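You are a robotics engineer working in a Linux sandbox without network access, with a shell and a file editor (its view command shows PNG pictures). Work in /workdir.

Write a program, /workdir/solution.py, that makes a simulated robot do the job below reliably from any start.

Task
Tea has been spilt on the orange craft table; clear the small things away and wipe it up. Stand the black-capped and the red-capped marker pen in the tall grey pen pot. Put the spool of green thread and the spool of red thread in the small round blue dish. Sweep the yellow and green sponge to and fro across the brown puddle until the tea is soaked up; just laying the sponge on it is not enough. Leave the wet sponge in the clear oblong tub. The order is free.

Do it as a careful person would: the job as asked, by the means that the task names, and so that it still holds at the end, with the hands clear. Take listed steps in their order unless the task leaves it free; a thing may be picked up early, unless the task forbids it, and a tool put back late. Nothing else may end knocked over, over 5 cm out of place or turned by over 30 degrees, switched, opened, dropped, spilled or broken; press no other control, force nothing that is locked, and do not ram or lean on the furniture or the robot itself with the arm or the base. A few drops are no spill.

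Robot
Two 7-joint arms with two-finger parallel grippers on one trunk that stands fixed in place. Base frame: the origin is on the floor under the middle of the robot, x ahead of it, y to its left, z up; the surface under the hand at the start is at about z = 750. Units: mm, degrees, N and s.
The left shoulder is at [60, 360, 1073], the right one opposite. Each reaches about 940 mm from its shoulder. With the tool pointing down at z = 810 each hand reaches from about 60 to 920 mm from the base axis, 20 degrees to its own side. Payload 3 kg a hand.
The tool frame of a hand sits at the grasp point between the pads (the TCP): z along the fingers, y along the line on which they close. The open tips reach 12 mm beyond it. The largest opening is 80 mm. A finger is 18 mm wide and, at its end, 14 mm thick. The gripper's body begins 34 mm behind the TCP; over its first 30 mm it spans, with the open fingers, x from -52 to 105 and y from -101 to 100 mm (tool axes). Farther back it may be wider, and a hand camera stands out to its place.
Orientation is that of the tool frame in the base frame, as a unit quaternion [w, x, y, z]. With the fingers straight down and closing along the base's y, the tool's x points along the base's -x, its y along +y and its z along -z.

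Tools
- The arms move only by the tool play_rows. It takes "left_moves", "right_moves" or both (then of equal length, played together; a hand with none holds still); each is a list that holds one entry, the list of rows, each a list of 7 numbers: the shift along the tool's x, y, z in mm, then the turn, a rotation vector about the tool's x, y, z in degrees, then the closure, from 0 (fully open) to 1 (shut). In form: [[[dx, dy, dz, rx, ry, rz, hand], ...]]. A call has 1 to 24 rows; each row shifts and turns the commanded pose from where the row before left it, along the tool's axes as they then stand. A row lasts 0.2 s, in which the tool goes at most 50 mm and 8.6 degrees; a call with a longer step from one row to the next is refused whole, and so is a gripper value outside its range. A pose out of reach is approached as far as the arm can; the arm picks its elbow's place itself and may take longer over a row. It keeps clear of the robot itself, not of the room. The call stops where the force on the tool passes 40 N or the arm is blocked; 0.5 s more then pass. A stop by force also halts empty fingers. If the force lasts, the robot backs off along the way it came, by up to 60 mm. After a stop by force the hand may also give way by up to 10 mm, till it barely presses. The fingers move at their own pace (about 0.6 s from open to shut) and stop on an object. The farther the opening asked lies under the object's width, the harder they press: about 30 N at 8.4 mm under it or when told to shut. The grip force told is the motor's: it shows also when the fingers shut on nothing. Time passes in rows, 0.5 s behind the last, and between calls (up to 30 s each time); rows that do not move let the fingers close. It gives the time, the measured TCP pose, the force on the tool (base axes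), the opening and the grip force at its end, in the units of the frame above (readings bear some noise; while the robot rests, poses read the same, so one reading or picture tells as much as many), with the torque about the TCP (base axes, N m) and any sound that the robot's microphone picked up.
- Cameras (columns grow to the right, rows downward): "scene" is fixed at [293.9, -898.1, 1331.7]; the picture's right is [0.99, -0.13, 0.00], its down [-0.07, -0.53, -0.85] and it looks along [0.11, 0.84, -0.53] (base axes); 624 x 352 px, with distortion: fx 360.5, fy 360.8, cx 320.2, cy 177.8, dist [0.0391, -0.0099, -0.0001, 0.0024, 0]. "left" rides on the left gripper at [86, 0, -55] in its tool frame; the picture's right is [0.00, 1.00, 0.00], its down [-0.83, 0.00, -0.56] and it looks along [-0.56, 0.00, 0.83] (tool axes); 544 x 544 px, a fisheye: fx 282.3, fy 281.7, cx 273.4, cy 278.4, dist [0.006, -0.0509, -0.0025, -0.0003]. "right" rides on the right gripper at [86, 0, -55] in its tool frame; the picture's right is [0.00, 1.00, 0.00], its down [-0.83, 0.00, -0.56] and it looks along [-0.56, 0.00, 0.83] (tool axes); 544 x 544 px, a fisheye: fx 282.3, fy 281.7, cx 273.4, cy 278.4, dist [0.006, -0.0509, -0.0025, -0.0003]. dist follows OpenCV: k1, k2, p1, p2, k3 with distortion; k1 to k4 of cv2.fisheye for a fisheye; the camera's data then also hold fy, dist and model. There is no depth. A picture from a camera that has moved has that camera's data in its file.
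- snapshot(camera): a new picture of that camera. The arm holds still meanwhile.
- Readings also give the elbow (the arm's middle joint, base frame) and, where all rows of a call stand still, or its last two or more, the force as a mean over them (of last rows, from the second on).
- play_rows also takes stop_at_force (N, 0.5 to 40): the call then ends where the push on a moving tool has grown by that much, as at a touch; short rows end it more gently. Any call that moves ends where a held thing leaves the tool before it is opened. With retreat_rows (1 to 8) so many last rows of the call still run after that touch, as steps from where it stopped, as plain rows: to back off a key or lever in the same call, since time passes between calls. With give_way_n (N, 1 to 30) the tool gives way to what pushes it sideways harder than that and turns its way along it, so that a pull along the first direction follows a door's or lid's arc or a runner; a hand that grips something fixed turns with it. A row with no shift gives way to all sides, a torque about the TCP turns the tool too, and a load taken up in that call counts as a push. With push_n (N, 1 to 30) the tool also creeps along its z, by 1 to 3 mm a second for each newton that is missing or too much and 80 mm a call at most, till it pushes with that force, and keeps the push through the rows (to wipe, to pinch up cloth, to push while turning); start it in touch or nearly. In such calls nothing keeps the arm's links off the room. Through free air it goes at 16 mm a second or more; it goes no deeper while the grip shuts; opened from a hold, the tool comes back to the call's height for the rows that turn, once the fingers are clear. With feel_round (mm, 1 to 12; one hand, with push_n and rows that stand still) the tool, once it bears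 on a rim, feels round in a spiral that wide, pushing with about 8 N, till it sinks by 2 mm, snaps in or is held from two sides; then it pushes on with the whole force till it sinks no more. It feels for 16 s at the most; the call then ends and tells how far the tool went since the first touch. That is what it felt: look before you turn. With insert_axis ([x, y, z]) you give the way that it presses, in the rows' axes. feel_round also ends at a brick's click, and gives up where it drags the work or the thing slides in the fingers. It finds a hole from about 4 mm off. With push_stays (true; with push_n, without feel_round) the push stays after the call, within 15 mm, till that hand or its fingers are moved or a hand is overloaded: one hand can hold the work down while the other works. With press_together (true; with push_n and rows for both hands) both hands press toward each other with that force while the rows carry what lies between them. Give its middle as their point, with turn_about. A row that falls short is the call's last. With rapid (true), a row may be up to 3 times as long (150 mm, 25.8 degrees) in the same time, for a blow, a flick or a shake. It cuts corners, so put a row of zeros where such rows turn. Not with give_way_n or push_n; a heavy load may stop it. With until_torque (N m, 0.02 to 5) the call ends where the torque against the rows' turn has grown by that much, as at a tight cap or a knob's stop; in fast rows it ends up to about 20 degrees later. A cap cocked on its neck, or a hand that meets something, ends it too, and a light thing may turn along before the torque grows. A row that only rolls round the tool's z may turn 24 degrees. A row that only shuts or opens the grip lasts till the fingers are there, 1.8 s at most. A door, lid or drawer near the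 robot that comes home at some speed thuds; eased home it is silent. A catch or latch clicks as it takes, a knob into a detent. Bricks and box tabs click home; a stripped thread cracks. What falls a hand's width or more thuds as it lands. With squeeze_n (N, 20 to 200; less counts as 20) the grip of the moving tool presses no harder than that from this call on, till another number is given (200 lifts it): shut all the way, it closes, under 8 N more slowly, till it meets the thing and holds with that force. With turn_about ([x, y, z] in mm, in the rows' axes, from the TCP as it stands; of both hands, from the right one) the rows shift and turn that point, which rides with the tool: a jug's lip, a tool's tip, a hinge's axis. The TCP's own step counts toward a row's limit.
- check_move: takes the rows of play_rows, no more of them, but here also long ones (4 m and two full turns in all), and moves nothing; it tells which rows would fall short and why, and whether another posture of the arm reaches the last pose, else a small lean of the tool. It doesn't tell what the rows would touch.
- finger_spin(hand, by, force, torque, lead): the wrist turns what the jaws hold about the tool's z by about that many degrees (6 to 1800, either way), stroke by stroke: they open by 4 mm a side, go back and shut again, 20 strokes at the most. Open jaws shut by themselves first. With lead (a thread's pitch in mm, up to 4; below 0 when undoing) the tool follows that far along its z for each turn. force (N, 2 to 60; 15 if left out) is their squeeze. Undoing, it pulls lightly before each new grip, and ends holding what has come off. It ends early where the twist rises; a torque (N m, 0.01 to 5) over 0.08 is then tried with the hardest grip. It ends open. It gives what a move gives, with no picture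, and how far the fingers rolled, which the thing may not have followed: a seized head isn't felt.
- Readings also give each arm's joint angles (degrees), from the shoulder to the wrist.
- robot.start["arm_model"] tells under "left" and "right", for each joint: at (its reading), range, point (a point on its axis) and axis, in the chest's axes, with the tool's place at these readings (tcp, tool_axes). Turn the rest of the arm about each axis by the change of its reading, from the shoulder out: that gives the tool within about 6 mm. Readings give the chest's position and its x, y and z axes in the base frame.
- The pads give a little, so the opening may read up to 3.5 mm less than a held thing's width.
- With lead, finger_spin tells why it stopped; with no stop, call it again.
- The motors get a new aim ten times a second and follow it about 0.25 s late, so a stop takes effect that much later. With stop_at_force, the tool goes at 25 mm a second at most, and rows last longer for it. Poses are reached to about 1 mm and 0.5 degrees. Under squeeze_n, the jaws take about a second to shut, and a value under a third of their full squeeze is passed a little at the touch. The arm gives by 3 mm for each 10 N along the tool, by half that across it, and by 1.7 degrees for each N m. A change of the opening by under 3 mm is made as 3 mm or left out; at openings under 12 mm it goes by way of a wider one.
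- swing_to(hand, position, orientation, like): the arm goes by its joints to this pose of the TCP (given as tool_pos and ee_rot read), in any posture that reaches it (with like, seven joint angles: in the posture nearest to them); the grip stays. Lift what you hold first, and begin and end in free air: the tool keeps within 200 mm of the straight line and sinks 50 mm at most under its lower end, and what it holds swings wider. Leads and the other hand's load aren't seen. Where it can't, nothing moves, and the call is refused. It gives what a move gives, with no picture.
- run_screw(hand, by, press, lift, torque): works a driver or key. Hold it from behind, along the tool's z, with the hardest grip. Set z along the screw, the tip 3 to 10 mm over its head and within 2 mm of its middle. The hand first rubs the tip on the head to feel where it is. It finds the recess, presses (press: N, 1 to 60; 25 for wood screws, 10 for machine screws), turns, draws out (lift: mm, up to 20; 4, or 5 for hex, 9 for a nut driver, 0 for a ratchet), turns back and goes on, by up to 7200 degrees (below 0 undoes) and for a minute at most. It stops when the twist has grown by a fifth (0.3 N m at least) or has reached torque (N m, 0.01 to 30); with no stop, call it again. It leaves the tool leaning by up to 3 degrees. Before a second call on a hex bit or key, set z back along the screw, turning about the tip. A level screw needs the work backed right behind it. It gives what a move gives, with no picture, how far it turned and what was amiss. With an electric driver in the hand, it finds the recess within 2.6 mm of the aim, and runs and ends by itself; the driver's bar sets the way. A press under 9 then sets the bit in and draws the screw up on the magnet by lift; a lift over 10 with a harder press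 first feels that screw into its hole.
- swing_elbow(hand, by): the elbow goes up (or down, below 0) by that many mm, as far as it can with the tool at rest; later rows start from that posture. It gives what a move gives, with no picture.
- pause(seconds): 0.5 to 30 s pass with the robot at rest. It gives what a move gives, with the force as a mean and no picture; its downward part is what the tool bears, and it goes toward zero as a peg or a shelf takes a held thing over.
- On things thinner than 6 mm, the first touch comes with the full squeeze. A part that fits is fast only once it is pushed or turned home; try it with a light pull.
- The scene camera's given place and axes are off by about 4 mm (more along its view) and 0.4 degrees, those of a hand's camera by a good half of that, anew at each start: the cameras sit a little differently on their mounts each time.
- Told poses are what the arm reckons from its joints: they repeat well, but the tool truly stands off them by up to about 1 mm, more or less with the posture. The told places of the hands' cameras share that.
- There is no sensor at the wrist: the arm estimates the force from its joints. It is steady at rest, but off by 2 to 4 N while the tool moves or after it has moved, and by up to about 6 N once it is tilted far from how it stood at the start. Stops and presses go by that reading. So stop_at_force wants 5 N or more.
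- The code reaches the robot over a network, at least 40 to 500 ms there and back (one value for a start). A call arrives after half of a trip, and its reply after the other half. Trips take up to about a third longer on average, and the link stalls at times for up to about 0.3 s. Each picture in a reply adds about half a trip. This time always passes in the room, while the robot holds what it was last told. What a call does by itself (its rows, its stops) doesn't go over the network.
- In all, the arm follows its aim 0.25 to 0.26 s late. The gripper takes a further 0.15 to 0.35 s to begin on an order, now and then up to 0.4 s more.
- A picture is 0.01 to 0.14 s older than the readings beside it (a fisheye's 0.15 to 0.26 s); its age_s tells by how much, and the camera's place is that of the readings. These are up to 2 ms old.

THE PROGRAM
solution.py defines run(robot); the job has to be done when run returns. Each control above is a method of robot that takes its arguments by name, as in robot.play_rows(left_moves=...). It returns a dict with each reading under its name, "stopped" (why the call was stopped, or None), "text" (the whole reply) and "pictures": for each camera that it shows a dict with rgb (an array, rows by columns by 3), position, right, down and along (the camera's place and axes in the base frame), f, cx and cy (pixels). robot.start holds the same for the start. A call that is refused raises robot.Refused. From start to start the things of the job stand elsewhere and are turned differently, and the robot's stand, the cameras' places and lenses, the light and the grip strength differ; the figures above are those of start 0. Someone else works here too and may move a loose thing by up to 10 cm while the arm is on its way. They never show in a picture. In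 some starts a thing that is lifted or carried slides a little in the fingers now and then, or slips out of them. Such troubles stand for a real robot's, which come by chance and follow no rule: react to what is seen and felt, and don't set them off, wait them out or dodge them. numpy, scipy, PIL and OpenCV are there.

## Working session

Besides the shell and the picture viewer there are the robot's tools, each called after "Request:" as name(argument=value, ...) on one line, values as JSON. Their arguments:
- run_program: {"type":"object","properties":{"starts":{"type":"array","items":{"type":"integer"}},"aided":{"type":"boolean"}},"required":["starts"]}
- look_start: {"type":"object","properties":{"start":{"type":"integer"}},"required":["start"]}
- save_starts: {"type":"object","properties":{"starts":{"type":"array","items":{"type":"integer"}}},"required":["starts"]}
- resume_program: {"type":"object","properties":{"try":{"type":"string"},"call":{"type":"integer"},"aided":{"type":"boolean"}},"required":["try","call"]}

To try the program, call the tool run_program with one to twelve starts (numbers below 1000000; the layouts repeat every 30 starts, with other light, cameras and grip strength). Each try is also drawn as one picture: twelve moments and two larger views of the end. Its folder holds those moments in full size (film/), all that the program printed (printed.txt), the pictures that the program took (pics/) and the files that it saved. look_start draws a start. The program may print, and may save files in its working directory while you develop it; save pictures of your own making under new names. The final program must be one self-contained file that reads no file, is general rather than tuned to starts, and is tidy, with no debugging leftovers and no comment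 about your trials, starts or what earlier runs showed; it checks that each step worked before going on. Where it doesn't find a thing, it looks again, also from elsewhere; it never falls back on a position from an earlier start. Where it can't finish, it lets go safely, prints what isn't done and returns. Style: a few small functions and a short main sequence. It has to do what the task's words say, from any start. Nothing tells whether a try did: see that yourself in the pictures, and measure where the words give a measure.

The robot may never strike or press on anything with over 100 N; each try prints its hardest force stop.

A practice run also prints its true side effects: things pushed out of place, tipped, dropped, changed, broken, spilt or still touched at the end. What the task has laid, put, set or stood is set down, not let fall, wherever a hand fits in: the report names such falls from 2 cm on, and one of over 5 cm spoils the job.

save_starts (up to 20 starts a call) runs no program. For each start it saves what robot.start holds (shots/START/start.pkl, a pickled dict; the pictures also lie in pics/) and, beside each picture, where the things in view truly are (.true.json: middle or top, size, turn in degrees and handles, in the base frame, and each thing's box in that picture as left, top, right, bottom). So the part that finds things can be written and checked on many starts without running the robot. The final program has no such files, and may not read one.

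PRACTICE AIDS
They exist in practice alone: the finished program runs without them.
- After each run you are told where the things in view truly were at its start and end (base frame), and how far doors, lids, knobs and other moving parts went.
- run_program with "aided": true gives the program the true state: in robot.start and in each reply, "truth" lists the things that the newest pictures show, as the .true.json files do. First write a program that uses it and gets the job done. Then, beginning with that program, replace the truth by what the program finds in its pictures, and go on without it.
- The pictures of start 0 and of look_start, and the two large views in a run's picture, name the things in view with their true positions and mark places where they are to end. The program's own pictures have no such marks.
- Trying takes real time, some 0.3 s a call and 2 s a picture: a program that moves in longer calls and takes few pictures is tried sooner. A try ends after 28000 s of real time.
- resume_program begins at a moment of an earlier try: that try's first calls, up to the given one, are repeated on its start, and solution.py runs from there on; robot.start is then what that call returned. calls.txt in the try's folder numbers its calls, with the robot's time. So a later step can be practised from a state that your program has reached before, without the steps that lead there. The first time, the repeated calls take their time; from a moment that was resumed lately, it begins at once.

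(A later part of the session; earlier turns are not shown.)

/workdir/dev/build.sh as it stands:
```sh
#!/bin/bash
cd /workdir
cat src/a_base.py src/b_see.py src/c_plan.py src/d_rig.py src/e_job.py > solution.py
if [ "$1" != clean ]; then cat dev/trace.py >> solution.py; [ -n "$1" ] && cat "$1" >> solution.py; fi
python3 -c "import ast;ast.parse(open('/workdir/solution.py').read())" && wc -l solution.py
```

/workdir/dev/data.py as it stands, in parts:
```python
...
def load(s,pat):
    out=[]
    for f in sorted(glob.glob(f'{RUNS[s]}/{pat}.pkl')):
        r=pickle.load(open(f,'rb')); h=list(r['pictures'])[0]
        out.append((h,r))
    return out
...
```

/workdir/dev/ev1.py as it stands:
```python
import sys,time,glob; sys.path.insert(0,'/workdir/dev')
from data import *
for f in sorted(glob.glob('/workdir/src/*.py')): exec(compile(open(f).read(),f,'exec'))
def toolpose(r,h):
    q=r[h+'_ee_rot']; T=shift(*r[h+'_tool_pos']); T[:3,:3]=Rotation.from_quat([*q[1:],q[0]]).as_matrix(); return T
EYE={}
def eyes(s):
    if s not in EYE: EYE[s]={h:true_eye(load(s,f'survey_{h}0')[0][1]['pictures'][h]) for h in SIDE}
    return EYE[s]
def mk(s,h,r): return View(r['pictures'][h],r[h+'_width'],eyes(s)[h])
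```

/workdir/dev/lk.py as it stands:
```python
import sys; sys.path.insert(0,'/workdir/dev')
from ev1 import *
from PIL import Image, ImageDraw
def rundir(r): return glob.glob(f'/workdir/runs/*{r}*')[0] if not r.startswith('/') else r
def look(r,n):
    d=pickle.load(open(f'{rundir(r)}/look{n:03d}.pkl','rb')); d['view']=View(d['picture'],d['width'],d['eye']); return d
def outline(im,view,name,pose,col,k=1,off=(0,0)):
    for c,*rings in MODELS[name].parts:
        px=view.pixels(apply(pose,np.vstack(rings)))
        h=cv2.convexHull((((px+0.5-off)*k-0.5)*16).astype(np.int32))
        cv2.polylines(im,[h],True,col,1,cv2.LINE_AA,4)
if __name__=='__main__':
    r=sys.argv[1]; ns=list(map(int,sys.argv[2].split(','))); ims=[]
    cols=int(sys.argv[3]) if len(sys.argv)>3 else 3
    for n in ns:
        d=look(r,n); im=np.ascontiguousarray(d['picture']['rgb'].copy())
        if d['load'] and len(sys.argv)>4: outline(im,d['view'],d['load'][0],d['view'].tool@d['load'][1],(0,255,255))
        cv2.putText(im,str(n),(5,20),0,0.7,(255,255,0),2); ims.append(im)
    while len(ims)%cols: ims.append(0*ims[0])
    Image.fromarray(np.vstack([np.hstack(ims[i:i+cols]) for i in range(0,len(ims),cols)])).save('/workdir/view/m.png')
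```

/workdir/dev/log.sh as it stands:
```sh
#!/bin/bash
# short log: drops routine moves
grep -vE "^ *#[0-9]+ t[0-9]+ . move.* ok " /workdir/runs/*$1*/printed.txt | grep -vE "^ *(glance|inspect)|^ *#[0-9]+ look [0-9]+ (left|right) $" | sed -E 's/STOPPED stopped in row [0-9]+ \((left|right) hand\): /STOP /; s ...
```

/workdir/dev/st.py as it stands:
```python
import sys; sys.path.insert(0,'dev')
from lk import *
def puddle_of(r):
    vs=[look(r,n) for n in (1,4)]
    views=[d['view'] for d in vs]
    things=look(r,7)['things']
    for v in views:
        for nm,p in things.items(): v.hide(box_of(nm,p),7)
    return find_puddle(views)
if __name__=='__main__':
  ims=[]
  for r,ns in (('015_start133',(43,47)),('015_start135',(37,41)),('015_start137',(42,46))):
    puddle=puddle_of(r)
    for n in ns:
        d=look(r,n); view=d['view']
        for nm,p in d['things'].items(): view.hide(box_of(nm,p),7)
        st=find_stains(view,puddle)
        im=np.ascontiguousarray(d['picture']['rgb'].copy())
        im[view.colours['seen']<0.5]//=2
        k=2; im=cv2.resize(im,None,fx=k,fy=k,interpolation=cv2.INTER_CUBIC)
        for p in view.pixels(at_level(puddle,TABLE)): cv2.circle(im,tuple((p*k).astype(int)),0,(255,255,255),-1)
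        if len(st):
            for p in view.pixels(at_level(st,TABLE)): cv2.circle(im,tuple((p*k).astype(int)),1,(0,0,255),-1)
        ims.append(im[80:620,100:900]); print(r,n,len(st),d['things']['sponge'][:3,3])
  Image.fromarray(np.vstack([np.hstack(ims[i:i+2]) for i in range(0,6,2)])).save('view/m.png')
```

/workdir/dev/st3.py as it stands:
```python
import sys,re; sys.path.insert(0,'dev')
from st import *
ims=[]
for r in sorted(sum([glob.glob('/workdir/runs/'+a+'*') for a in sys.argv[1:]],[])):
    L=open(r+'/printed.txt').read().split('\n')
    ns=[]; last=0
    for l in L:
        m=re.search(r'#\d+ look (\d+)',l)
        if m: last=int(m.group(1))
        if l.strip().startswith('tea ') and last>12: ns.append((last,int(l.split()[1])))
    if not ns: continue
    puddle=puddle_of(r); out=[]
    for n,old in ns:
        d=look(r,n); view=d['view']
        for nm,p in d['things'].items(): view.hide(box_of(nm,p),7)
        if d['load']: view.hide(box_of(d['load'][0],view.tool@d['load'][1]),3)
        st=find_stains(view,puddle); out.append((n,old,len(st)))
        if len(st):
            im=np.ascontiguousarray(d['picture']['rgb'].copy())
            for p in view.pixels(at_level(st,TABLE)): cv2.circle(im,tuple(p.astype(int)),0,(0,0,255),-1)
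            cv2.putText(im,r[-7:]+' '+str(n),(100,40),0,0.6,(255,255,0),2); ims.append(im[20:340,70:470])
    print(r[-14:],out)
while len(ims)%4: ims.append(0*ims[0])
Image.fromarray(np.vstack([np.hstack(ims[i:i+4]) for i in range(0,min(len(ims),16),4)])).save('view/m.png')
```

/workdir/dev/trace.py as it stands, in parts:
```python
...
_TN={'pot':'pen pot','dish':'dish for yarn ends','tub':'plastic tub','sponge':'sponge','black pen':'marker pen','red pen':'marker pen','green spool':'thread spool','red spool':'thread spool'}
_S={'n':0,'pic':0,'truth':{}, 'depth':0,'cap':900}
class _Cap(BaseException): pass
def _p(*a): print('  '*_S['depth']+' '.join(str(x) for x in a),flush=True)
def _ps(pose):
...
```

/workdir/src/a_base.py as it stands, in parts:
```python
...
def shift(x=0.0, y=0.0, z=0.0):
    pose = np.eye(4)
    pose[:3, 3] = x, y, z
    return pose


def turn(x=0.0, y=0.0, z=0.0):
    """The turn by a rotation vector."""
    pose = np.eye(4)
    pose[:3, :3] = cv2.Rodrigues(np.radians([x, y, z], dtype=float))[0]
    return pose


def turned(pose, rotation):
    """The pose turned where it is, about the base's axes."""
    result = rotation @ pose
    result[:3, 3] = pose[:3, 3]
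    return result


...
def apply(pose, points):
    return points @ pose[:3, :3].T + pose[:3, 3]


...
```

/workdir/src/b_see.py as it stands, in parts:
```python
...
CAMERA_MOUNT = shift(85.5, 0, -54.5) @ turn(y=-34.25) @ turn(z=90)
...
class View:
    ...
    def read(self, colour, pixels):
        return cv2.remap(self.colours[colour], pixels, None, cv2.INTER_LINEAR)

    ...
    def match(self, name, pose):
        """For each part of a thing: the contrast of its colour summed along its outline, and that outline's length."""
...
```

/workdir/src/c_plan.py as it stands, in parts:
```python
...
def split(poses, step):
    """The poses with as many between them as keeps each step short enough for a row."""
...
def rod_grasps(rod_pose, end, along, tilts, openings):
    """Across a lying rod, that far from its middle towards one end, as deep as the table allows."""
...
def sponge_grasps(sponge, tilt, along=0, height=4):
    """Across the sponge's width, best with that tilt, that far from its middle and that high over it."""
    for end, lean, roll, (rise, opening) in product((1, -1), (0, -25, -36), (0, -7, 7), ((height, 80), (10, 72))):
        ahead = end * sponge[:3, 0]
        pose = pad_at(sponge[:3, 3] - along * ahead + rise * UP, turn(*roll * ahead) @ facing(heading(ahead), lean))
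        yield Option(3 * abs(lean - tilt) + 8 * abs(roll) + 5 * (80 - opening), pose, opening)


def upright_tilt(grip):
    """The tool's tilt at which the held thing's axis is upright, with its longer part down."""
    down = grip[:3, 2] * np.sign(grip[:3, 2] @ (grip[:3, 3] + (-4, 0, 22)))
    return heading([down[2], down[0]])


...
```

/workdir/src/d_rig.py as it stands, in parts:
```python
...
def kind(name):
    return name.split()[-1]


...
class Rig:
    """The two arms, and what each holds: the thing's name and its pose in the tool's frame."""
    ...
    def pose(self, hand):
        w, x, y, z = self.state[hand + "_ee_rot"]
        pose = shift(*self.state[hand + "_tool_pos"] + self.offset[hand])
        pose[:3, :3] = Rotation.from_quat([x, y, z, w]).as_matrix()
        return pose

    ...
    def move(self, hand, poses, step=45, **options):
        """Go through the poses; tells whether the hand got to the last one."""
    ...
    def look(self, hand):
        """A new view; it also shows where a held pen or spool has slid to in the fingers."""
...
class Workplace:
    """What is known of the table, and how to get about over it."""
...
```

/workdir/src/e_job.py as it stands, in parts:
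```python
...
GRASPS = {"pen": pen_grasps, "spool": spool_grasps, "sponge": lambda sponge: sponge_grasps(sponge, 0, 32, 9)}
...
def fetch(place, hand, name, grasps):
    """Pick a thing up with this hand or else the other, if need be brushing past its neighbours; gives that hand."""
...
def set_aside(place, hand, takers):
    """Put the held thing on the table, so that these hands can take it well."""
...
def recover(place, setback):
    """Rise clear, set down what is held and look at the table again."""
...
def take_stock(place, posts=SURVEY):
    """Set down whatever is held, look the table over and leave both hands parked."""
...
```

```bash
cd /workdir && export OMP_NUM_THREADS=1 && cat dev/h2.py; cat > dev/h3.py <<'EOF'
import sys,re; sys.path.insert(0,'dev')
from lk import *
TN={'sponge':'sponge','black pen':'marker pen','red pen':'marker pen','green spool':'thread spool','red spool':'thread spool'}
for r in sorted(sum([glob.glob('/workdir/runs/'+a+'*') for a in sys.argv[1:]],[])):
    out=[]; prev=None
    for f in sorted(glob.glob(r+'/look*.pkl')):
        d=pickle.load(open(f,'rb'))
        if not d['load'] or not d['truth']: prev=None; continue
        name,grip=d['load']
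        pic=d['picture']; cam=shift(*pic['position']); cam[:3,:3]=np.array([pic['right'],pic['down'],pic['along']]).T; tool=cam@np.linalg.inv(CAMERA_MOUNT)
        P=tool@grip
        c=[t for t in d['truth'] if t['name']==TN[name] and np.linalg.norm(np.array(t['centre'])-P[:3,3])<40]
        if not c: continue
        loc=apply(np.linalg.inv(tool),np.array(c[0]['centre'],float))
        out.append(('%s'%name[:5]+name.split()[-1][:2]+' ' if prev!=name else '')+'%s(%.0f,%.0f)w%.1f'%(f[-7:-4].lstrip('0'),loc[0],loc[2],d['width'])); prev=name
    print(r[-3:],' '.join(out))
EOF
python3 dev/h3.py 015 016
```

```text
import sys; sys.path.insert(0,'/workdir/dev')
from lk import *
TN={'sponge':'sponge','black pen':'marker pen','red pen':'marker pen','green spool':'thread spool','red spool':'thread spool'}
for f in sorted(glob.glob(f'/workdir/runs/{sys.argv[1]}*/look*.pkl')):
    d=pickle.load(open(f,'rb'))
    if not d['load'] or not d['truth']: continue
    v=View(d['picture'],d['width'],d['eye']); name,grip=d['load']; P=v.tool@grip
    c=[t for t in d['truth'] if t['name']==TN[name]]
    if not c: continue
    t=min(c,key=lambda t:np.linalg.norm(np.array(t['centre'])-P[:3,3]))
    loc=apply(np.linalg.inv(v.tool),np.array(t['centre'],float)); e=grip[:3,3]-loc
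    if np.linalg.norm(e)>float(sys.argv[2]): print(f[14:].replace('.pkl',''),name,'z%.0f'%v.tool[2,3],'true',loc.round(1),'err',e.round(1),'tilt%.0f'%upright_tilt(grip),'L%.2f'%likeness([v],name,P))
132 blackpe 9(28,36)w19.2 10(28,37)w19.2 red ppe 14(29,36)w19.2 15(15,56)w19.2 greensp 20(-7,22)w26.4 21(-6,23)w26.4 red ssp 26(-0,23)w26.4 27(-36,31)w26.4 spongsp 31(-1,10)w48.0 spongsp 35(-5,9)w48.4 spongsp 39(-33,23)w48.0 40(-33,17)w48.0
133 blackpe 9(30,16)w19.4 blackpe 12(29,37)w19.0 13(29,37)w19.0 red ppe 25(30,37)w19.4 26(17,55)w19.4 greensp 31(-1,24)w26.5 32(-0,23)w26.5 red ssp 36(-10,21)w26.5 37(-44,15)w26.5 spongsp 42(-1,11)w48.3 spongsp 46(-1,10)w48.6 spongsp 50(-1,9)w48.6 spongsp 54(-0,10)w48.3 spongsp 58(-0,10)w48.6 spongsp 62(-0,11)w48.3 spongsp 66(-1,8)w48.6 spongsp 70(-1,9)w48.5 spongsp 74(-32,23)w47.9 75(-31,17)w48.1
134 blackpe 9(30,36)w19.1 10(29,35)w19.1 red ppe 14(5,12)w15.8 red ppe 17(29,36)w19.1 18(16,54)w19.1 greensp 23(-6,24)w26.7 24(-5,23)w26.7 red ssp 28(-7,22)w26.4 29(-33,24)w26.4 spongsp 84(-35,1)w47.9 85(-36,1)w47.9
135 blackpe 9(2,13)w16.0 blackpe 12(31,36)w19.4 13(31,36)w19.4 red ppe 17(8,5)w16.0 red ppe 20(30,36)w19.7 21(24,52)w19.7 greensp 26(-1,23)w26.9 27(-1,24)w26.9 red ssp 31(1,24)w26.9 32(-39,31)w26.9 spongsp 36(1,11)w48.6 spongsp 40(0,10)w48.6 spongsp 44(-0,10)w49.0 spongsp 48(-0,10)w49.0 spongsp 52(-0,9)w48.6 spongsp 56(-1,11)w48.6 spongsp 60(-0,10)w48.6 spongsp 64(0,8)w49.0 spongsp 68(-32,19)w48.6 69(-33,18)w48.6
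137 blackpe 9(35,-2)w19.5 blackpe 12(29,36)w19.5 13(29,36)w19.5 red ppe 17(35,33)w19.0 18(27,53)w19.0 greensp 31(0,23)w26.7 32(0,23)w26.7 red ssp 36(-1,24)w26.7 37(32,31)w26.7 spongsp 41(-4,9)w48.9 spongsp 45(-1,8)w49.0 spongsp 49(-1,9)w48.3 spongsp 53(-1,11)w49.0 spongsp 57(-1,9)w48.9 spongsp 66(-2,11)w48.9 spongsp 70(-1,9)w49.0 spongsp 74(-1,9)w48.7 spongsp 78(-31,20)w48.4 79(-32,15)w48.4
149 blackpe 9(9,5)w16.0 blackpe 12(30,37)w19.5 13(30,36)w19.5 red ppe 17(33,16)w19.2 red ppe 20(29,36)w19.3 21(17,54)w19.3 greensp 26(-6,23)w26.6 27(-6,24)w26.6 red ssp 32(-0,23)w26.6 33(-0,24)w26.6 34(-33,28)w26.6 spongsp 38(-3,10)w49.1 spongsp 42(-31,19)w47.7 43(-32,15)w47.9
150 blackpe 9(9,10)w15.7 blackpe 12(30,35)w19.1 13(30,35)w19.1 red ppe 17(38,29)w19.1 18(28,50)w19.1 greensp 22(-6,23)w26.7 23(-6,23)w26.7 red ssp 28(-5,23)w26.4 29(-5,23)w26.4 spongsp 33(-2,10)w48.4 spongsp 37(-31,19)w47.8 38(-32,15)w47.8
151 blackpe 9(27,37)w18.9 10(26,39)w18.9 red ppe 14(33,35)w18.9 15(22,55)w18.9 greensp 19(-0,23)w26.5 20(-0,24)w26.5 red ssp 24(-0,23)w26.5 25(-34,30)w26.5 spongsp 29(-0,9)w48.3 spongsp 33(-32,20)w47.9 34(-32,13)w47.9
152 blackpe 9(9,9)w15.7 blackpe 12(29,36)w19.0 13(29,37)w19.0 red ppe 17(9,5)w15.7 red ppe 20(30,37)w19.0 21(19,54)w19.0 greensp 25(0,24)w26.4 26(1,24)w26.4 red ssp 30(1,24)w26.4 31(-34,31)w26.4 spongsp 35(0,11)w48.1 spongsp 39(-2,9)w48.1 spongsp 43(-31,20)w47.9 44(-32,16)w47.9
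153 blackpe 17(28,35)w19.4 18(28,35)w19.4 red ppe 30(35,29)w19.1 31(35,28)w19.1 32(37,42)w19.1 greensp 37(-7,23)w26.8 38(-8,22)w26.8 red ssp 42(-7,23)w26.6 43(23,41)w26.6 spongsp 48(-0,11)w48.8 spongsp 52(-33,20)w48.0 53(-35,18)w48.0
154 blackpe 9(29,35)w19.4 10(29,35)w19.4 red ppe 14(5,12)w15.4 red ppe 17(30,34)w19.4 18(18,52)w19.4 greensp 22(-5,24)w27.0 23(-4,23)w27.0 red ssp 28(-3,23)w26.7 29(-3,23)w26.7 spongsp 33(-1,11)w48.6 spongsp 37(-30,20)w47.8 38(-30,15)w47.8
155 blackpe 9(30,35)w19.0 red ppe 26(32,35)w16.9 27(19,53)w16.9 greensp 31(-11,21)w26.5 32(-11,21)w26.5 red ssp 37(-5,23)w26.5 38(-40,22)w26.5 spongsp 43(-1,9)w48.4 spongsp 47(-31,20)w47.8 48(-31,16)w48.1
164 blackpe 33(28,40)w18.7 34(28,40)w18.7 red ppe 38(4,12)w16.0 red ppe 41(31,36)w19.5 42(19,53)w19.5 greensp 46(-6,23)w26.5 47(-6,23)w26.5 red ssp 52(-2,24)w26.5 53(29,32)w26.5 spongsp 59(2,16)w48.0 spongsp 63(-32,20)w47.6 64(-32,16)w47.6
```

```bash
cd /workdir && python3 - <<'EOF'
s=open('dev/trace.py').read()
s=s.replace("""def _p(*a): print('  '*_S['depth']+' '.join(str(x) for x in a),flush=True)""","""import re as _re
_F=open('trace.txt','w')
def _p(*a):
    l=' '.join(str(x) for x in a); _F.write('  '*_S['depth']+l+'\\n'); _F.flush()
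    if _re.match(r'STOPPED|SOUND|CAPPED|calls|tea|NOTE',l): print(_re.sub(r'STOPPED stopped in row \\d+ |; the commanded pose.*| spots.*','',l),flush=True)""")
open('dev/trace.py','w').write(s)
s=open('dev/log.sh').read().replace('printed.txt','trace.txt'); open('dev/log.sh','w').write(s)
s=open('dev/st3.py').read().replace("open(r+'/printed.txt')","open(r+('/trace.txt' if glob.glob(r+'/trace.txt') else '/printed.txt'))"); open('dev/st3.py','w').write(s)
EOF
cat > dev/x_slip.py <<'EOF'
def _run(robot):
    place = Workplace(Rig(robot)); rig=place.rig
    take_stock(place)
    for name in ('green spool','sponge','green spool','sponge'):
        try:
            hand=fetch(place,'right',name,GRASPS[kind(name)] if name!='sponge' else lambda s:sponge_grasps(s,0))
            out=[]
            for i in range(4):
                rig.look(hand); d=_S['last']; P=rig.pose(hand)
                t=min([t for t in d['truth'] if t['name']==_TN[name]],key=lambda t:np.linalg.norm(np.array(t['centre'])-P[:3,3]))
                out.append(apply(np.linalg.inv(P),np.array(t['centre'],float)).round().astype(int).tolist())
                rig.move(hand,[shift(z=50)@P,shift(z=50)@turned(P,turn(z=15)),shift(z=50)@P,P],step=12)
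            _p('NOTE',name,out)
            set_aside(place,hand,[hand])
        except Setback as e:
            _p('NOTE',name,e,rig.state['clock']); recover(place,e)
EOF
dev/build.sh dev/x_slip.py
```

```text
1322 solution.py
```

Request:
run_program(starts=[164,155,153], aided=true)

```text
start 164: the program ran to its end; ended at 242 s after 111 calls; force stops 0; side effects: none; picture: runs/017_start164/film.png
truly, at the start (base frame, mm): marker pen middle [539.0, 251.0, 759.0], turned -78.0 degrees; pen pot middle [691.0, 662.0, 799.0], turned 157.0 degrees; marker pen middle [730.0, 121.0, 759.0], turned -64.0 degrees; thread spool middle [682.0, -174.0, 771.0], turned 179.0 degrees; dish for yarn ends middle [694.0, -327.0, 773.0], turned -75.0 degrees; thread spool middle [598.0, -148.0, 771.0], turned 179.0 degrees; sponge middle [751.0, -74.0, 766.0]; plastic tub middle [542.0, -315.0, 780.0], turned 6.0 degrees
truly, at the end (base frame, mm): marker pen middle [539.0, 251.0, 759.0], turned -78.0 degrees; pen pot middle [691.0, 662.0, 799.0], turned 157.0 degrees; marker pen middle [730.0, 121.0, 759.0], turned -64.0 degrees; thread spool middle [650.0, -491.0, 771.0], turned 35.0 degrees; dish for yarn ends middle [694.0, -327.0, 773.0], turned -75.0 degrees; thread spool middle [598.0, -148.0, 771.0], turned 179.0 degrees; sponge middle [691.0, -108.0, 766.0]; plastic tub middle [542.0, -315.0, 780.0], turned 6.0 degrees; embroidery frame middle [1045.0, 21.0, 787.0], turned 90.0 degrees; yarn skein middle [845.0, -505.0, 798.0], turned 90.0 degrees; phone middle [1036.0, -375.0, 755.0], turned 109.0 degrees
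truly, parts that move: dial turns from 0 (shut) to 355 (open) degrees: 0 at the start, 0 to 0 on the way, 0 at the end
tea 1203
(right hand): the held thing left the tool
NOTE green spool the green spool slipped out 67.2
trying again: the green spool slipped out
NOTE sponge [[-1, -1, 16], [-2, -1, 16], [-2, -1, 16], [-2, 0, 16]]
NOTE green spool [[-16, 0, 12], [-13, 0, 15], [-13, 0, 15], [-13, 0, 15]]
(right hand): the force on the tool changed by as much as was asked
NOTE sponge [[-2, 0, 9], [-2, -1, 9], [-2, 0, 9], [-2, 0, 9]]
calls 111 pictures 38 cpu 53

start 155: the program ran to its end; ended at 200 s after 105 calls; force stops 0; side effects: none; picture: runs/017_start155/film.png
truly, at the start (base frame, mm): marker pen middle [850.0, 350.0, 759.0], turned -153.0 degrees; pen pot middle [706.0, 513.0, 799.0], turned -105.0 degrees; marker pen middle [757.0, 184.0, 759.0], turned -159.0 degrees; thread spool middle [910.0, -398.0, 771.0], turned -151.0 degrees; dish for yarn ends middle [693.0, -537.0, 773.0], turned 101.0 degrees; thread spool middle [682.0, -210.0, 771.0], turned -30.0 degrees; sponge middle [755.0, -113.0, 766.0]; plastic tub middle [586.0, -361.0, 780.0], turned 132.0 degrees
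truly, at the end (base frame, mm): marker pen middle [850.0, 350.0, 759.0], turned -153.0 degrees; pen pot middle [706.0, 513.0, 799.0], turned -105.0 degrees; marker pen middle [757.0, 184.0, 759.0], turned -159.0 degrees; thread spool middle [816.0, -354.0, 771.0], turned -178.0 degrees; dish for yarn ends middle [693.0, -537.0, 773.0], turned 101.0 degrees; thread spool middle [682.0, -210.0, 771.0], turned -30.0 degrees; sponge middle [770.0, -190.0, 766.0]; plastic tub middle [586.0, -361.0, 780.0], turned 132.0 degrees; embroidery frame middle [1095.0, -29.0, 787.0], turned 90.0 degrees; yarn skein middle [895.0, -555.0, 798.0], turned 90.0 degrees; phone middle [1086.0, -425.0, 755.0], turned 109.0 degrees
truly, parts that move: dial turns from 0 (shut) to 355 (open) degrees: 0 at the start, 0 to 0 on the way, 0 at the end
tea 1195
NOTE green spool [[-10, 0, 21], [-9, -1, 21], [-10, -1, 21], [-10, 0, 22]]
NOTE sponge [[0, -1, 9], [-1, -1, 9], [-1, -1, 8], [0, -1, 9]]
NOTE green spool [[-1, 0, 23], [0, -1, 23], [0, 0, 23], [0, 0, 22]]
NOTE sponge [[0, -1, 9], [0, -1, 10], [0, 0, 9], [0, 0, 10]]
calls 105 pictures 34 cpu 34

start 153: the program ran to its end; ended at 209 s after 105 calls; force stops 0; side effects: none; picture: runs/017_start153/film.png
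truly, at the start (base frame, mm): marker pen middle [627.0, 223.0, 759.0], turned 6.0 degrees; pen pot middle [734.0, 631.0, 799.0], turned 36.0 degrees; marker pen middle [753.0, 340.0, 759.0], turned -32.0 degrees; thread spool middle [542.0, -171.0, 771.0], turned -116.0 degrees; dish for yarn ends middle [676.0, -315.0, 773.0], turned -9.0 degrees; thread spool middle [548.0, -323.0, 771.0], turned 2.0 degrees; sponge middle [652.0, -108.0, 766.0]; plastic tub middle [724.0, -526.0, 780.0], turned 130.0 degrees
truly, at the end (base frame, mm): marker pen middle [627.0, 223.0, 759.0], turned 6.0 degrees; pen pot middle [734.0, 631.0, 799.0], turned 36.0 degrees; marker pen middle [753.0, 340.0, 759.0], turned -32.0 degrees; thread spool middle [729.0, -151.0, 771.0], turned -117.0 degrees; dish for yarn ends middle [676.0, -315.0, 773.0], turned -9.0 degrees; thread spool middle [548.0, -323.0, 771.0], turned 2.0 degrees; sponge middle [812.0, -309.0, 766.0]; plastic tub middle [724.0, -526.0, 780.0], turned 130.0 degrees; yarn skein middle [895.0, -555.0, 798.0], turned 90.0 degrees; phone middle [1086.0, -426.0, 755.0], turned 109.0 degrees; white yarn middle [1094.0, -563.0, 753.0]; embroidery frame middle [1095.0, -30.0, 787.0], turned 90.0 degrees
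tea 1144
NOTE green spool [[-6, 0, 22], [-6, 0, 22], [-6, 0, 23], [-6, 0, 22]]
NOTE sponge [[-2, -1, 10], [-2, -1, 10], [-3, 0, 10], [-2, -1, 9]]
NOTE green spool [[0, 0, 23], [-1, -1, 23], [-1, 0, 22], [-1, 0, 23]]
NOTE sponge [[-3, -1, 9], [-3, -1, 9], [-2, -1, 9], [-2, -1, 9]]
calls 105 pictures 34 cpu 33
```

```bash
cd /workdir && cat > dev/x_slip.py <<'EOF'
def _run(robot):
    place = Workplace(Rig(robot)); rig=place.rig
    take_stock(place)
    for name,tilt in (('black pen',0),('red pen',0),('black pen',-40),('red pen',-40),('black pen',-40),('red pen',-40)):
        try:
            hand=fetch(place,'left',name,(lambda p:[*rod_grasps(p,1,35,(0,),(46,)),*rod_grasps(p,-1,10,(0,-15,-30),(46,))]) if tilt==0 else pen_grasps)
            out=[]
            for i in range(2):
                rig.look(hand); d=_S['last']; P=rig.pose(hand)
                t=min([t for t in d['truth'] if t['name']==_TN[name]],key=lambda t:np.linalg.norm(np.array(t['centre'])-P[:3,3]))
                out.append(apply(np.linalg.inv(P),np.array(t['centre'],float)).round().astype(int).tolist())
                if i==0: rig.move(hand,[shift(z=30)@P,shift(z=30)@turned(P,turn(z=10)),shift(z=30)@P,P],step=8)
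            _p('NOTE',name,'tilt%.0f'%upright_tilt(rig.load[hand][1]),out)
            set_aside(place,hand,[hand])
        except Setback as e:
            _p('NOTE',name,tilt,e,rig.state['clock']); recover(place,e)
EOF
dev/build.sh dev/x_slip.py
```

```text
1322 solution.py
```

Request:
run_program(starts=[153,155,107], aided=true)

```text
start 153: the program ran to its end; ended at 242 s after 124 calls; force stops 0; side effects: none; picture: runs/018_start153/film.png
truly, at the start (base frame, mm): marker pen middle [627.0, 223.0, 759.0], turned 6.0 degrees; pen pot middle [734.0, 631.0, 799.0], turned 36.0 degrees; marker pen middle [753.0, 340.0, 759.0], turned -32.0 degrees; thread spool middle [542.0, -171.0, 771.0], turned -116.0 degrees; dish for yarn ends middle [676.0, -315.0, 773.0], turned -9.0 degrees; thread spool middle [548.0, -323.0, 771.0], turned 2.0 degrees; sponge middle [652.0, -108.0, 766.0]; plastic tub middle [724.0, -526.0, 780.0], turned 130.0 degrees
truly, at the end (base frame, mm): marker pen middle [613.0, 250.0, 759.0], turned 0.0 degrees; pen pot middle [734.0, 631.0, 799.0], turned 36.0 degrees; marker pen middle [770.0, 367.0, 760.0], turned -91.0 degrees; thread spool middle [542.0, -171.0, 771.0], turned -116.0 degrees; dish for yarn ends middle [676.0, -315.0, 773.0], turned -9.0 degrees; thread spool middle [548.0, -323.0, 771.0], turned 2.0 degrees; sponge middle [652.0, -108.0, 766.0]; plastic tub middle [724.0, -526.0, 780.0], turned 130.0 degrees; red yarn middle [895.0, 511.0, 753.0]; white yarn scrap middle [1099.0, 350.0, 760.0]; punch needle middle [1092.0, 349.0, 764.0], turned 170.0 degrees; punch needle middle [1099.0, 314.0, 764.0], turned 168.0 degrees; punch needle middle [1101.0, 283.0, 764.0],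 turned 171.0 degrees; red yarn scrap middle [1111.0, 318.0, 758.0]; yarn skein middle [864.0, 700.0, 790.0], turned 90.0 degrees; black yarn middle [1112.0, 596.0, 754.0]
tea 1145
NOTE black pen tilt88 [[32, -1, 5], [32, -1, 5]]
(left hand): the held thing left the tool
NOTE red pen 0 the red pen slipped out 80.7
trying again: the red pen slipped out
NOTE black pen tilt49 [[30, -1, 35], [30, -1, 35]]
NOTE red pen tilt90 [[33, -2, 4], [32, -1, 4]]
(left hand): the force on the tool changed by as much as was asked
NOTE black pen tilt49 [[30, 0, 34], [30, -1, 35]]
NOTE red pen tilt50 [[30, 0, 34], [30, 0, 34]]
calls 124 pictures 39 cpu 50

start 155: the program ran to its end; ended at 245 s after 126 calls; force stops 0; side effects: none; picture: runs/018_start155/film.png
truly, at the start (base frame, mm): marker pen middle [850.0, 350.0, 759.0], turned -153.0 degrees; pen pot middle [706.0, 513.0, 799.0], turned -105.0 degrees; marker pen middle [757.0, 184.0, 759.0], turned -159.0 degrees; thread spool middle [910.0, -398.0, 771.0], turned -151.0 degrees; dish for yarn ends middle [693.0, -537.0, 773.0], turned 101.0 degrees; thread spool middle [682.0, -210.0, 771.0], turned -30.0 degrees; sponge middle [755.0, -113.0, 766.0]; plastic tub middle [586.0, -361.0, 780.0], turned 132.0 degrees
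truly, at the end (base frame, mm): marker pen middle [848.0, 368.0, 759.0], turned -119.0 degrees; pen pot middle [706.0, 513.0, 799.0], turned -105.0 degrees; marker pen middle [666.0, 342.0, 759.0], turned -87.0 degrees; thread spool middle [910.0, -398.0, 771.0], turned -151.0 degrees; dish for yarn ends middle [693.0, -537.0, 773.0], turned 101.0 degrees; thread spool middle [682.0, -210.0, 771.0], turned -30.0 degrees; sponge middle [755.0, -113.0, 766.0]; plastic tub middle [586.0, -361.0, 780.0], turned 132.0 degrees
tea 1181
NOTE black pen tilt88 [[36, -2, 5], [36, -1, 5]]
NOTE red pen tilt89 [[36, -1, 4], [35, -1, 5]]
NOTE black pen tilt48 [[31, -1, 35], [31, 0, 35]]
NOTE red pen tilt50 [[33, 0, 36], [32, 0, 36]]
(left hand): the held thing left the tool
NOTE black pen -40 the black pen slipped out 166.6
trying again: the black pen slipped out
NOTE red pen -40 the red pen is not between the fingers 220.9
trying again: the red pen is not between the fingers
calls 126 pictures 42 cpu 68

start 107: the program ran to its end; ended at 304 s after 136 calls; force stops 0; side effects: none; picture: runs/018_start107/film.png
truly, at the start (base frame, mm): marker pen middle [864.0, 406.0, 759.0], turned 6.0 degrees; pen pot middle [774.0, 582.0, 799.0], turned 20.0 degrees; marker pen middle [864.0, 506.0, 759.0], turned -90.0 degrees; thread spool middle [609.0, -175.0, 771.0], turned 11.0 degrees; dish for yarn ends middle [803.0, -501.0, 773.0], turned -129.0 degrees; thread spool middle [699.0, -167.0, 771.0], turned -97.0 degrees; sponge middle [744.0, -89.0, 766.0]; plastic tub middle [653.0, -286.0, 780.0], turned -24.0 degrees
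truly, at the end (base frame, mm): marker pen middle [810.0, 257.0, 759.0], turned -109.0 degrees; pen pot middle [774.0, 582.0, 799.0], turned 20.0 degrees; marker pen middle [679.0, 411.0, 758.0], turned -60.0 degrees; thread spool middle [609.0, -175.0, 771.0], turned 11.0 degrees; dish for yarn ends middle [803.0, -501.0, 773.0], turned -129.0 degrees; thread spool middle [699.0, -167.0, 771.0], turned -97.0 degrees; sponge middle [744.0, -89.0, 766.0]; plastic tub middle [653.0, -286.0, 780.0], turned -24.0 degrees
tea 1173
NOTE black pen tilt61 [[2, 1, 16], [1, 1, 16]]
NOTE red pen tilt85 [[34, -1, 7], [34, -1, 7]]
NOTE black pen tilt48 [[30, -3, 36], [29, -3, 35]]
(left hand): the force on the tool changed by as much as was asked
NOTE red pen -40 the fingers met something at the red pen 160.3
trying again: the fingers met something at the red pen
NOTE black pen tilt48 [[30, -2, 35], [31, -2, 35]]
(left hand): the held thing left the tool
NOTE black pen -40 the black pen slipped out 222.7
trying again: the black pen slipped out
(left hand): the held thing left the tool
NOTE red pen -40 the red pen slipped out 278.9
trying again: the red pen slipped out
calls 136 pictures 47 cpu 83
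```

```bash
cd /workdir && grep -n -B14 -A3 "fingers met" runs/018_start107/trace.txt | head -40 | sed -E 's/; the commanded pose.*//' | cut -c1-210
```

```text
106-  LET_DOWN ['left']  (call 66, cpu 29)
107-    #67 t145 l move{'stop_at_force': 10} n2 -> (770,243,773) lean(42,0) yaw-90 err0.7 ok F[1 0 0] w18.3/38.0 q5-7 [-24  69 -58] model b73 r-51 sp34
108-    #68 t147 l move{'step': 1.5, 'stop_at_force': 6} n1 -> (771,243,768) lean(41,0) yaw-90 err1.3 ok F[ 1 -1  0] w18.3/38.0 q5-7 [-24  68 -58] model b73 r-52 sp33
109-    #69 fingers 44 -> w44.3 f0.0
110-    #70 t150 l move{'step': 25} n2 -> (770,241,811) lean(42,-0) yaw-90 err0.7 ok F[ 2  1 -3] w44.3/0.0 q5-7 [-25  70 -59] model b75 r-53 sp40
111-PICK ['left', 'red pen']  (call 70, cpu 29)
112-  option c10 (674,409,767) lean(35,20) yaw-60 op46
113-  #72 t154 l move n6 -> (673,409,866) lean(35,20) yaw-60 err0.7 ok F[ 2 -1 -2] w80.0/0.0 q5-7 [-17  71 -48] model b76 r-39 sp112
114-  glance ['left', 'red pen']
115-    #73 look 22 left 
116-    find red pen: (651.1,450.9,758.1) z[0.48,-0.88,0.00] L0.84 err [ 2.1  0.9 -0.9]
117-  option c0 (674,410,767) lean(35,19) yaw-61 op46
118-  STOPPED stopped in row 4 (left hand): the force on the tool changed by as much as was asked
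119-  #75 t160 l move{'stop_at_force': 10} n2 -> (674,410,781) lean(35,19) yaw-61 err14.0 SHORT of (674,410,767) lean(35,19) yaw-61 F[ 1  0 -2] w45.9/0.1 q5-7 [-17  64 -46] model b70 r-36 sp104
120:  !! pick Setback('the fingers met something at the red pen')
121:NOTE red pen -40 the fingers met something at the red pen 160.3
122-RECOVER []  (call 75, cpu 30)
123-  #76 t162 l move{'step': 20} n1 -> (674,409,850) lean(35,19) yaw-61 err1.4 ok F[ 1  0 -1] w45.9/0.2 q5-7 [-18  69 -48] model b74 r-39 sp113
124-  survey []
```

```bash
cd /workdir && sed -n 124,148p runs/018_start107/trace.txt | grep "pen:"; python3 dev/lk.py 018_start107 22,23,24 3; python3 - <<'EOF'
import pickle
for n in (22,23,24):
    d=pickle.load(open('/workdir/runs/018_start107/look%03d.pkl'%n,'rb')); print([t['centre'] for t in d['truth'] if t['name']=='marker pen'])
EOF
```

```text
    find black pen: (771.3,287.7,759.0) z[0.01,-1.00,0.00] L0.89 err [ 3.3 -1.3  0. ]
    find red pen: (681.4,410.1,758.1) z[0.48,-0.87,0.00] L0.89 err [ 3.4 -0.9  0.1]
[[768.0, 289.0, 759.0], [649.0, 450.0, 759.0]]
[[768.0, 289.0, 759.0], [678.0, 411.0, 758.0]]
[[768.0, 289.0, 759.0], [678.0, 411.0, 758.0]]
```

View /workdir/view/m.png

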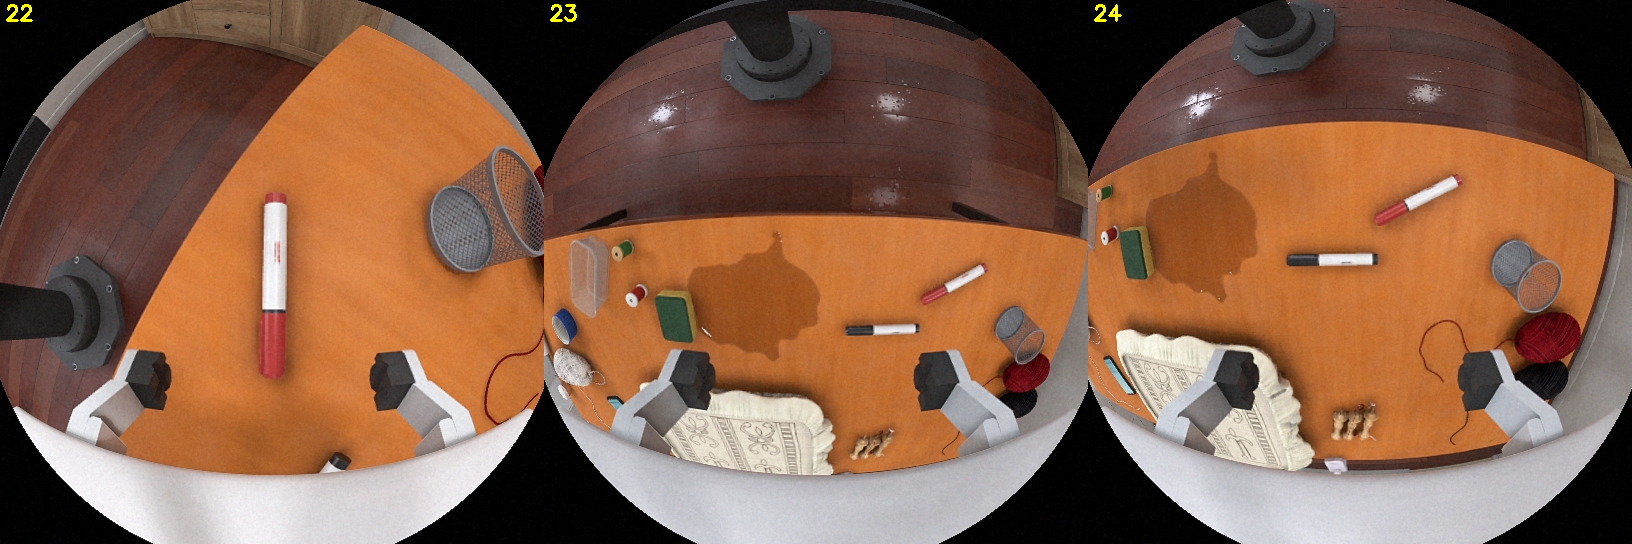

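```bash
cd /workdir && dev/build.sh
```

```text
1306 solution.py
```

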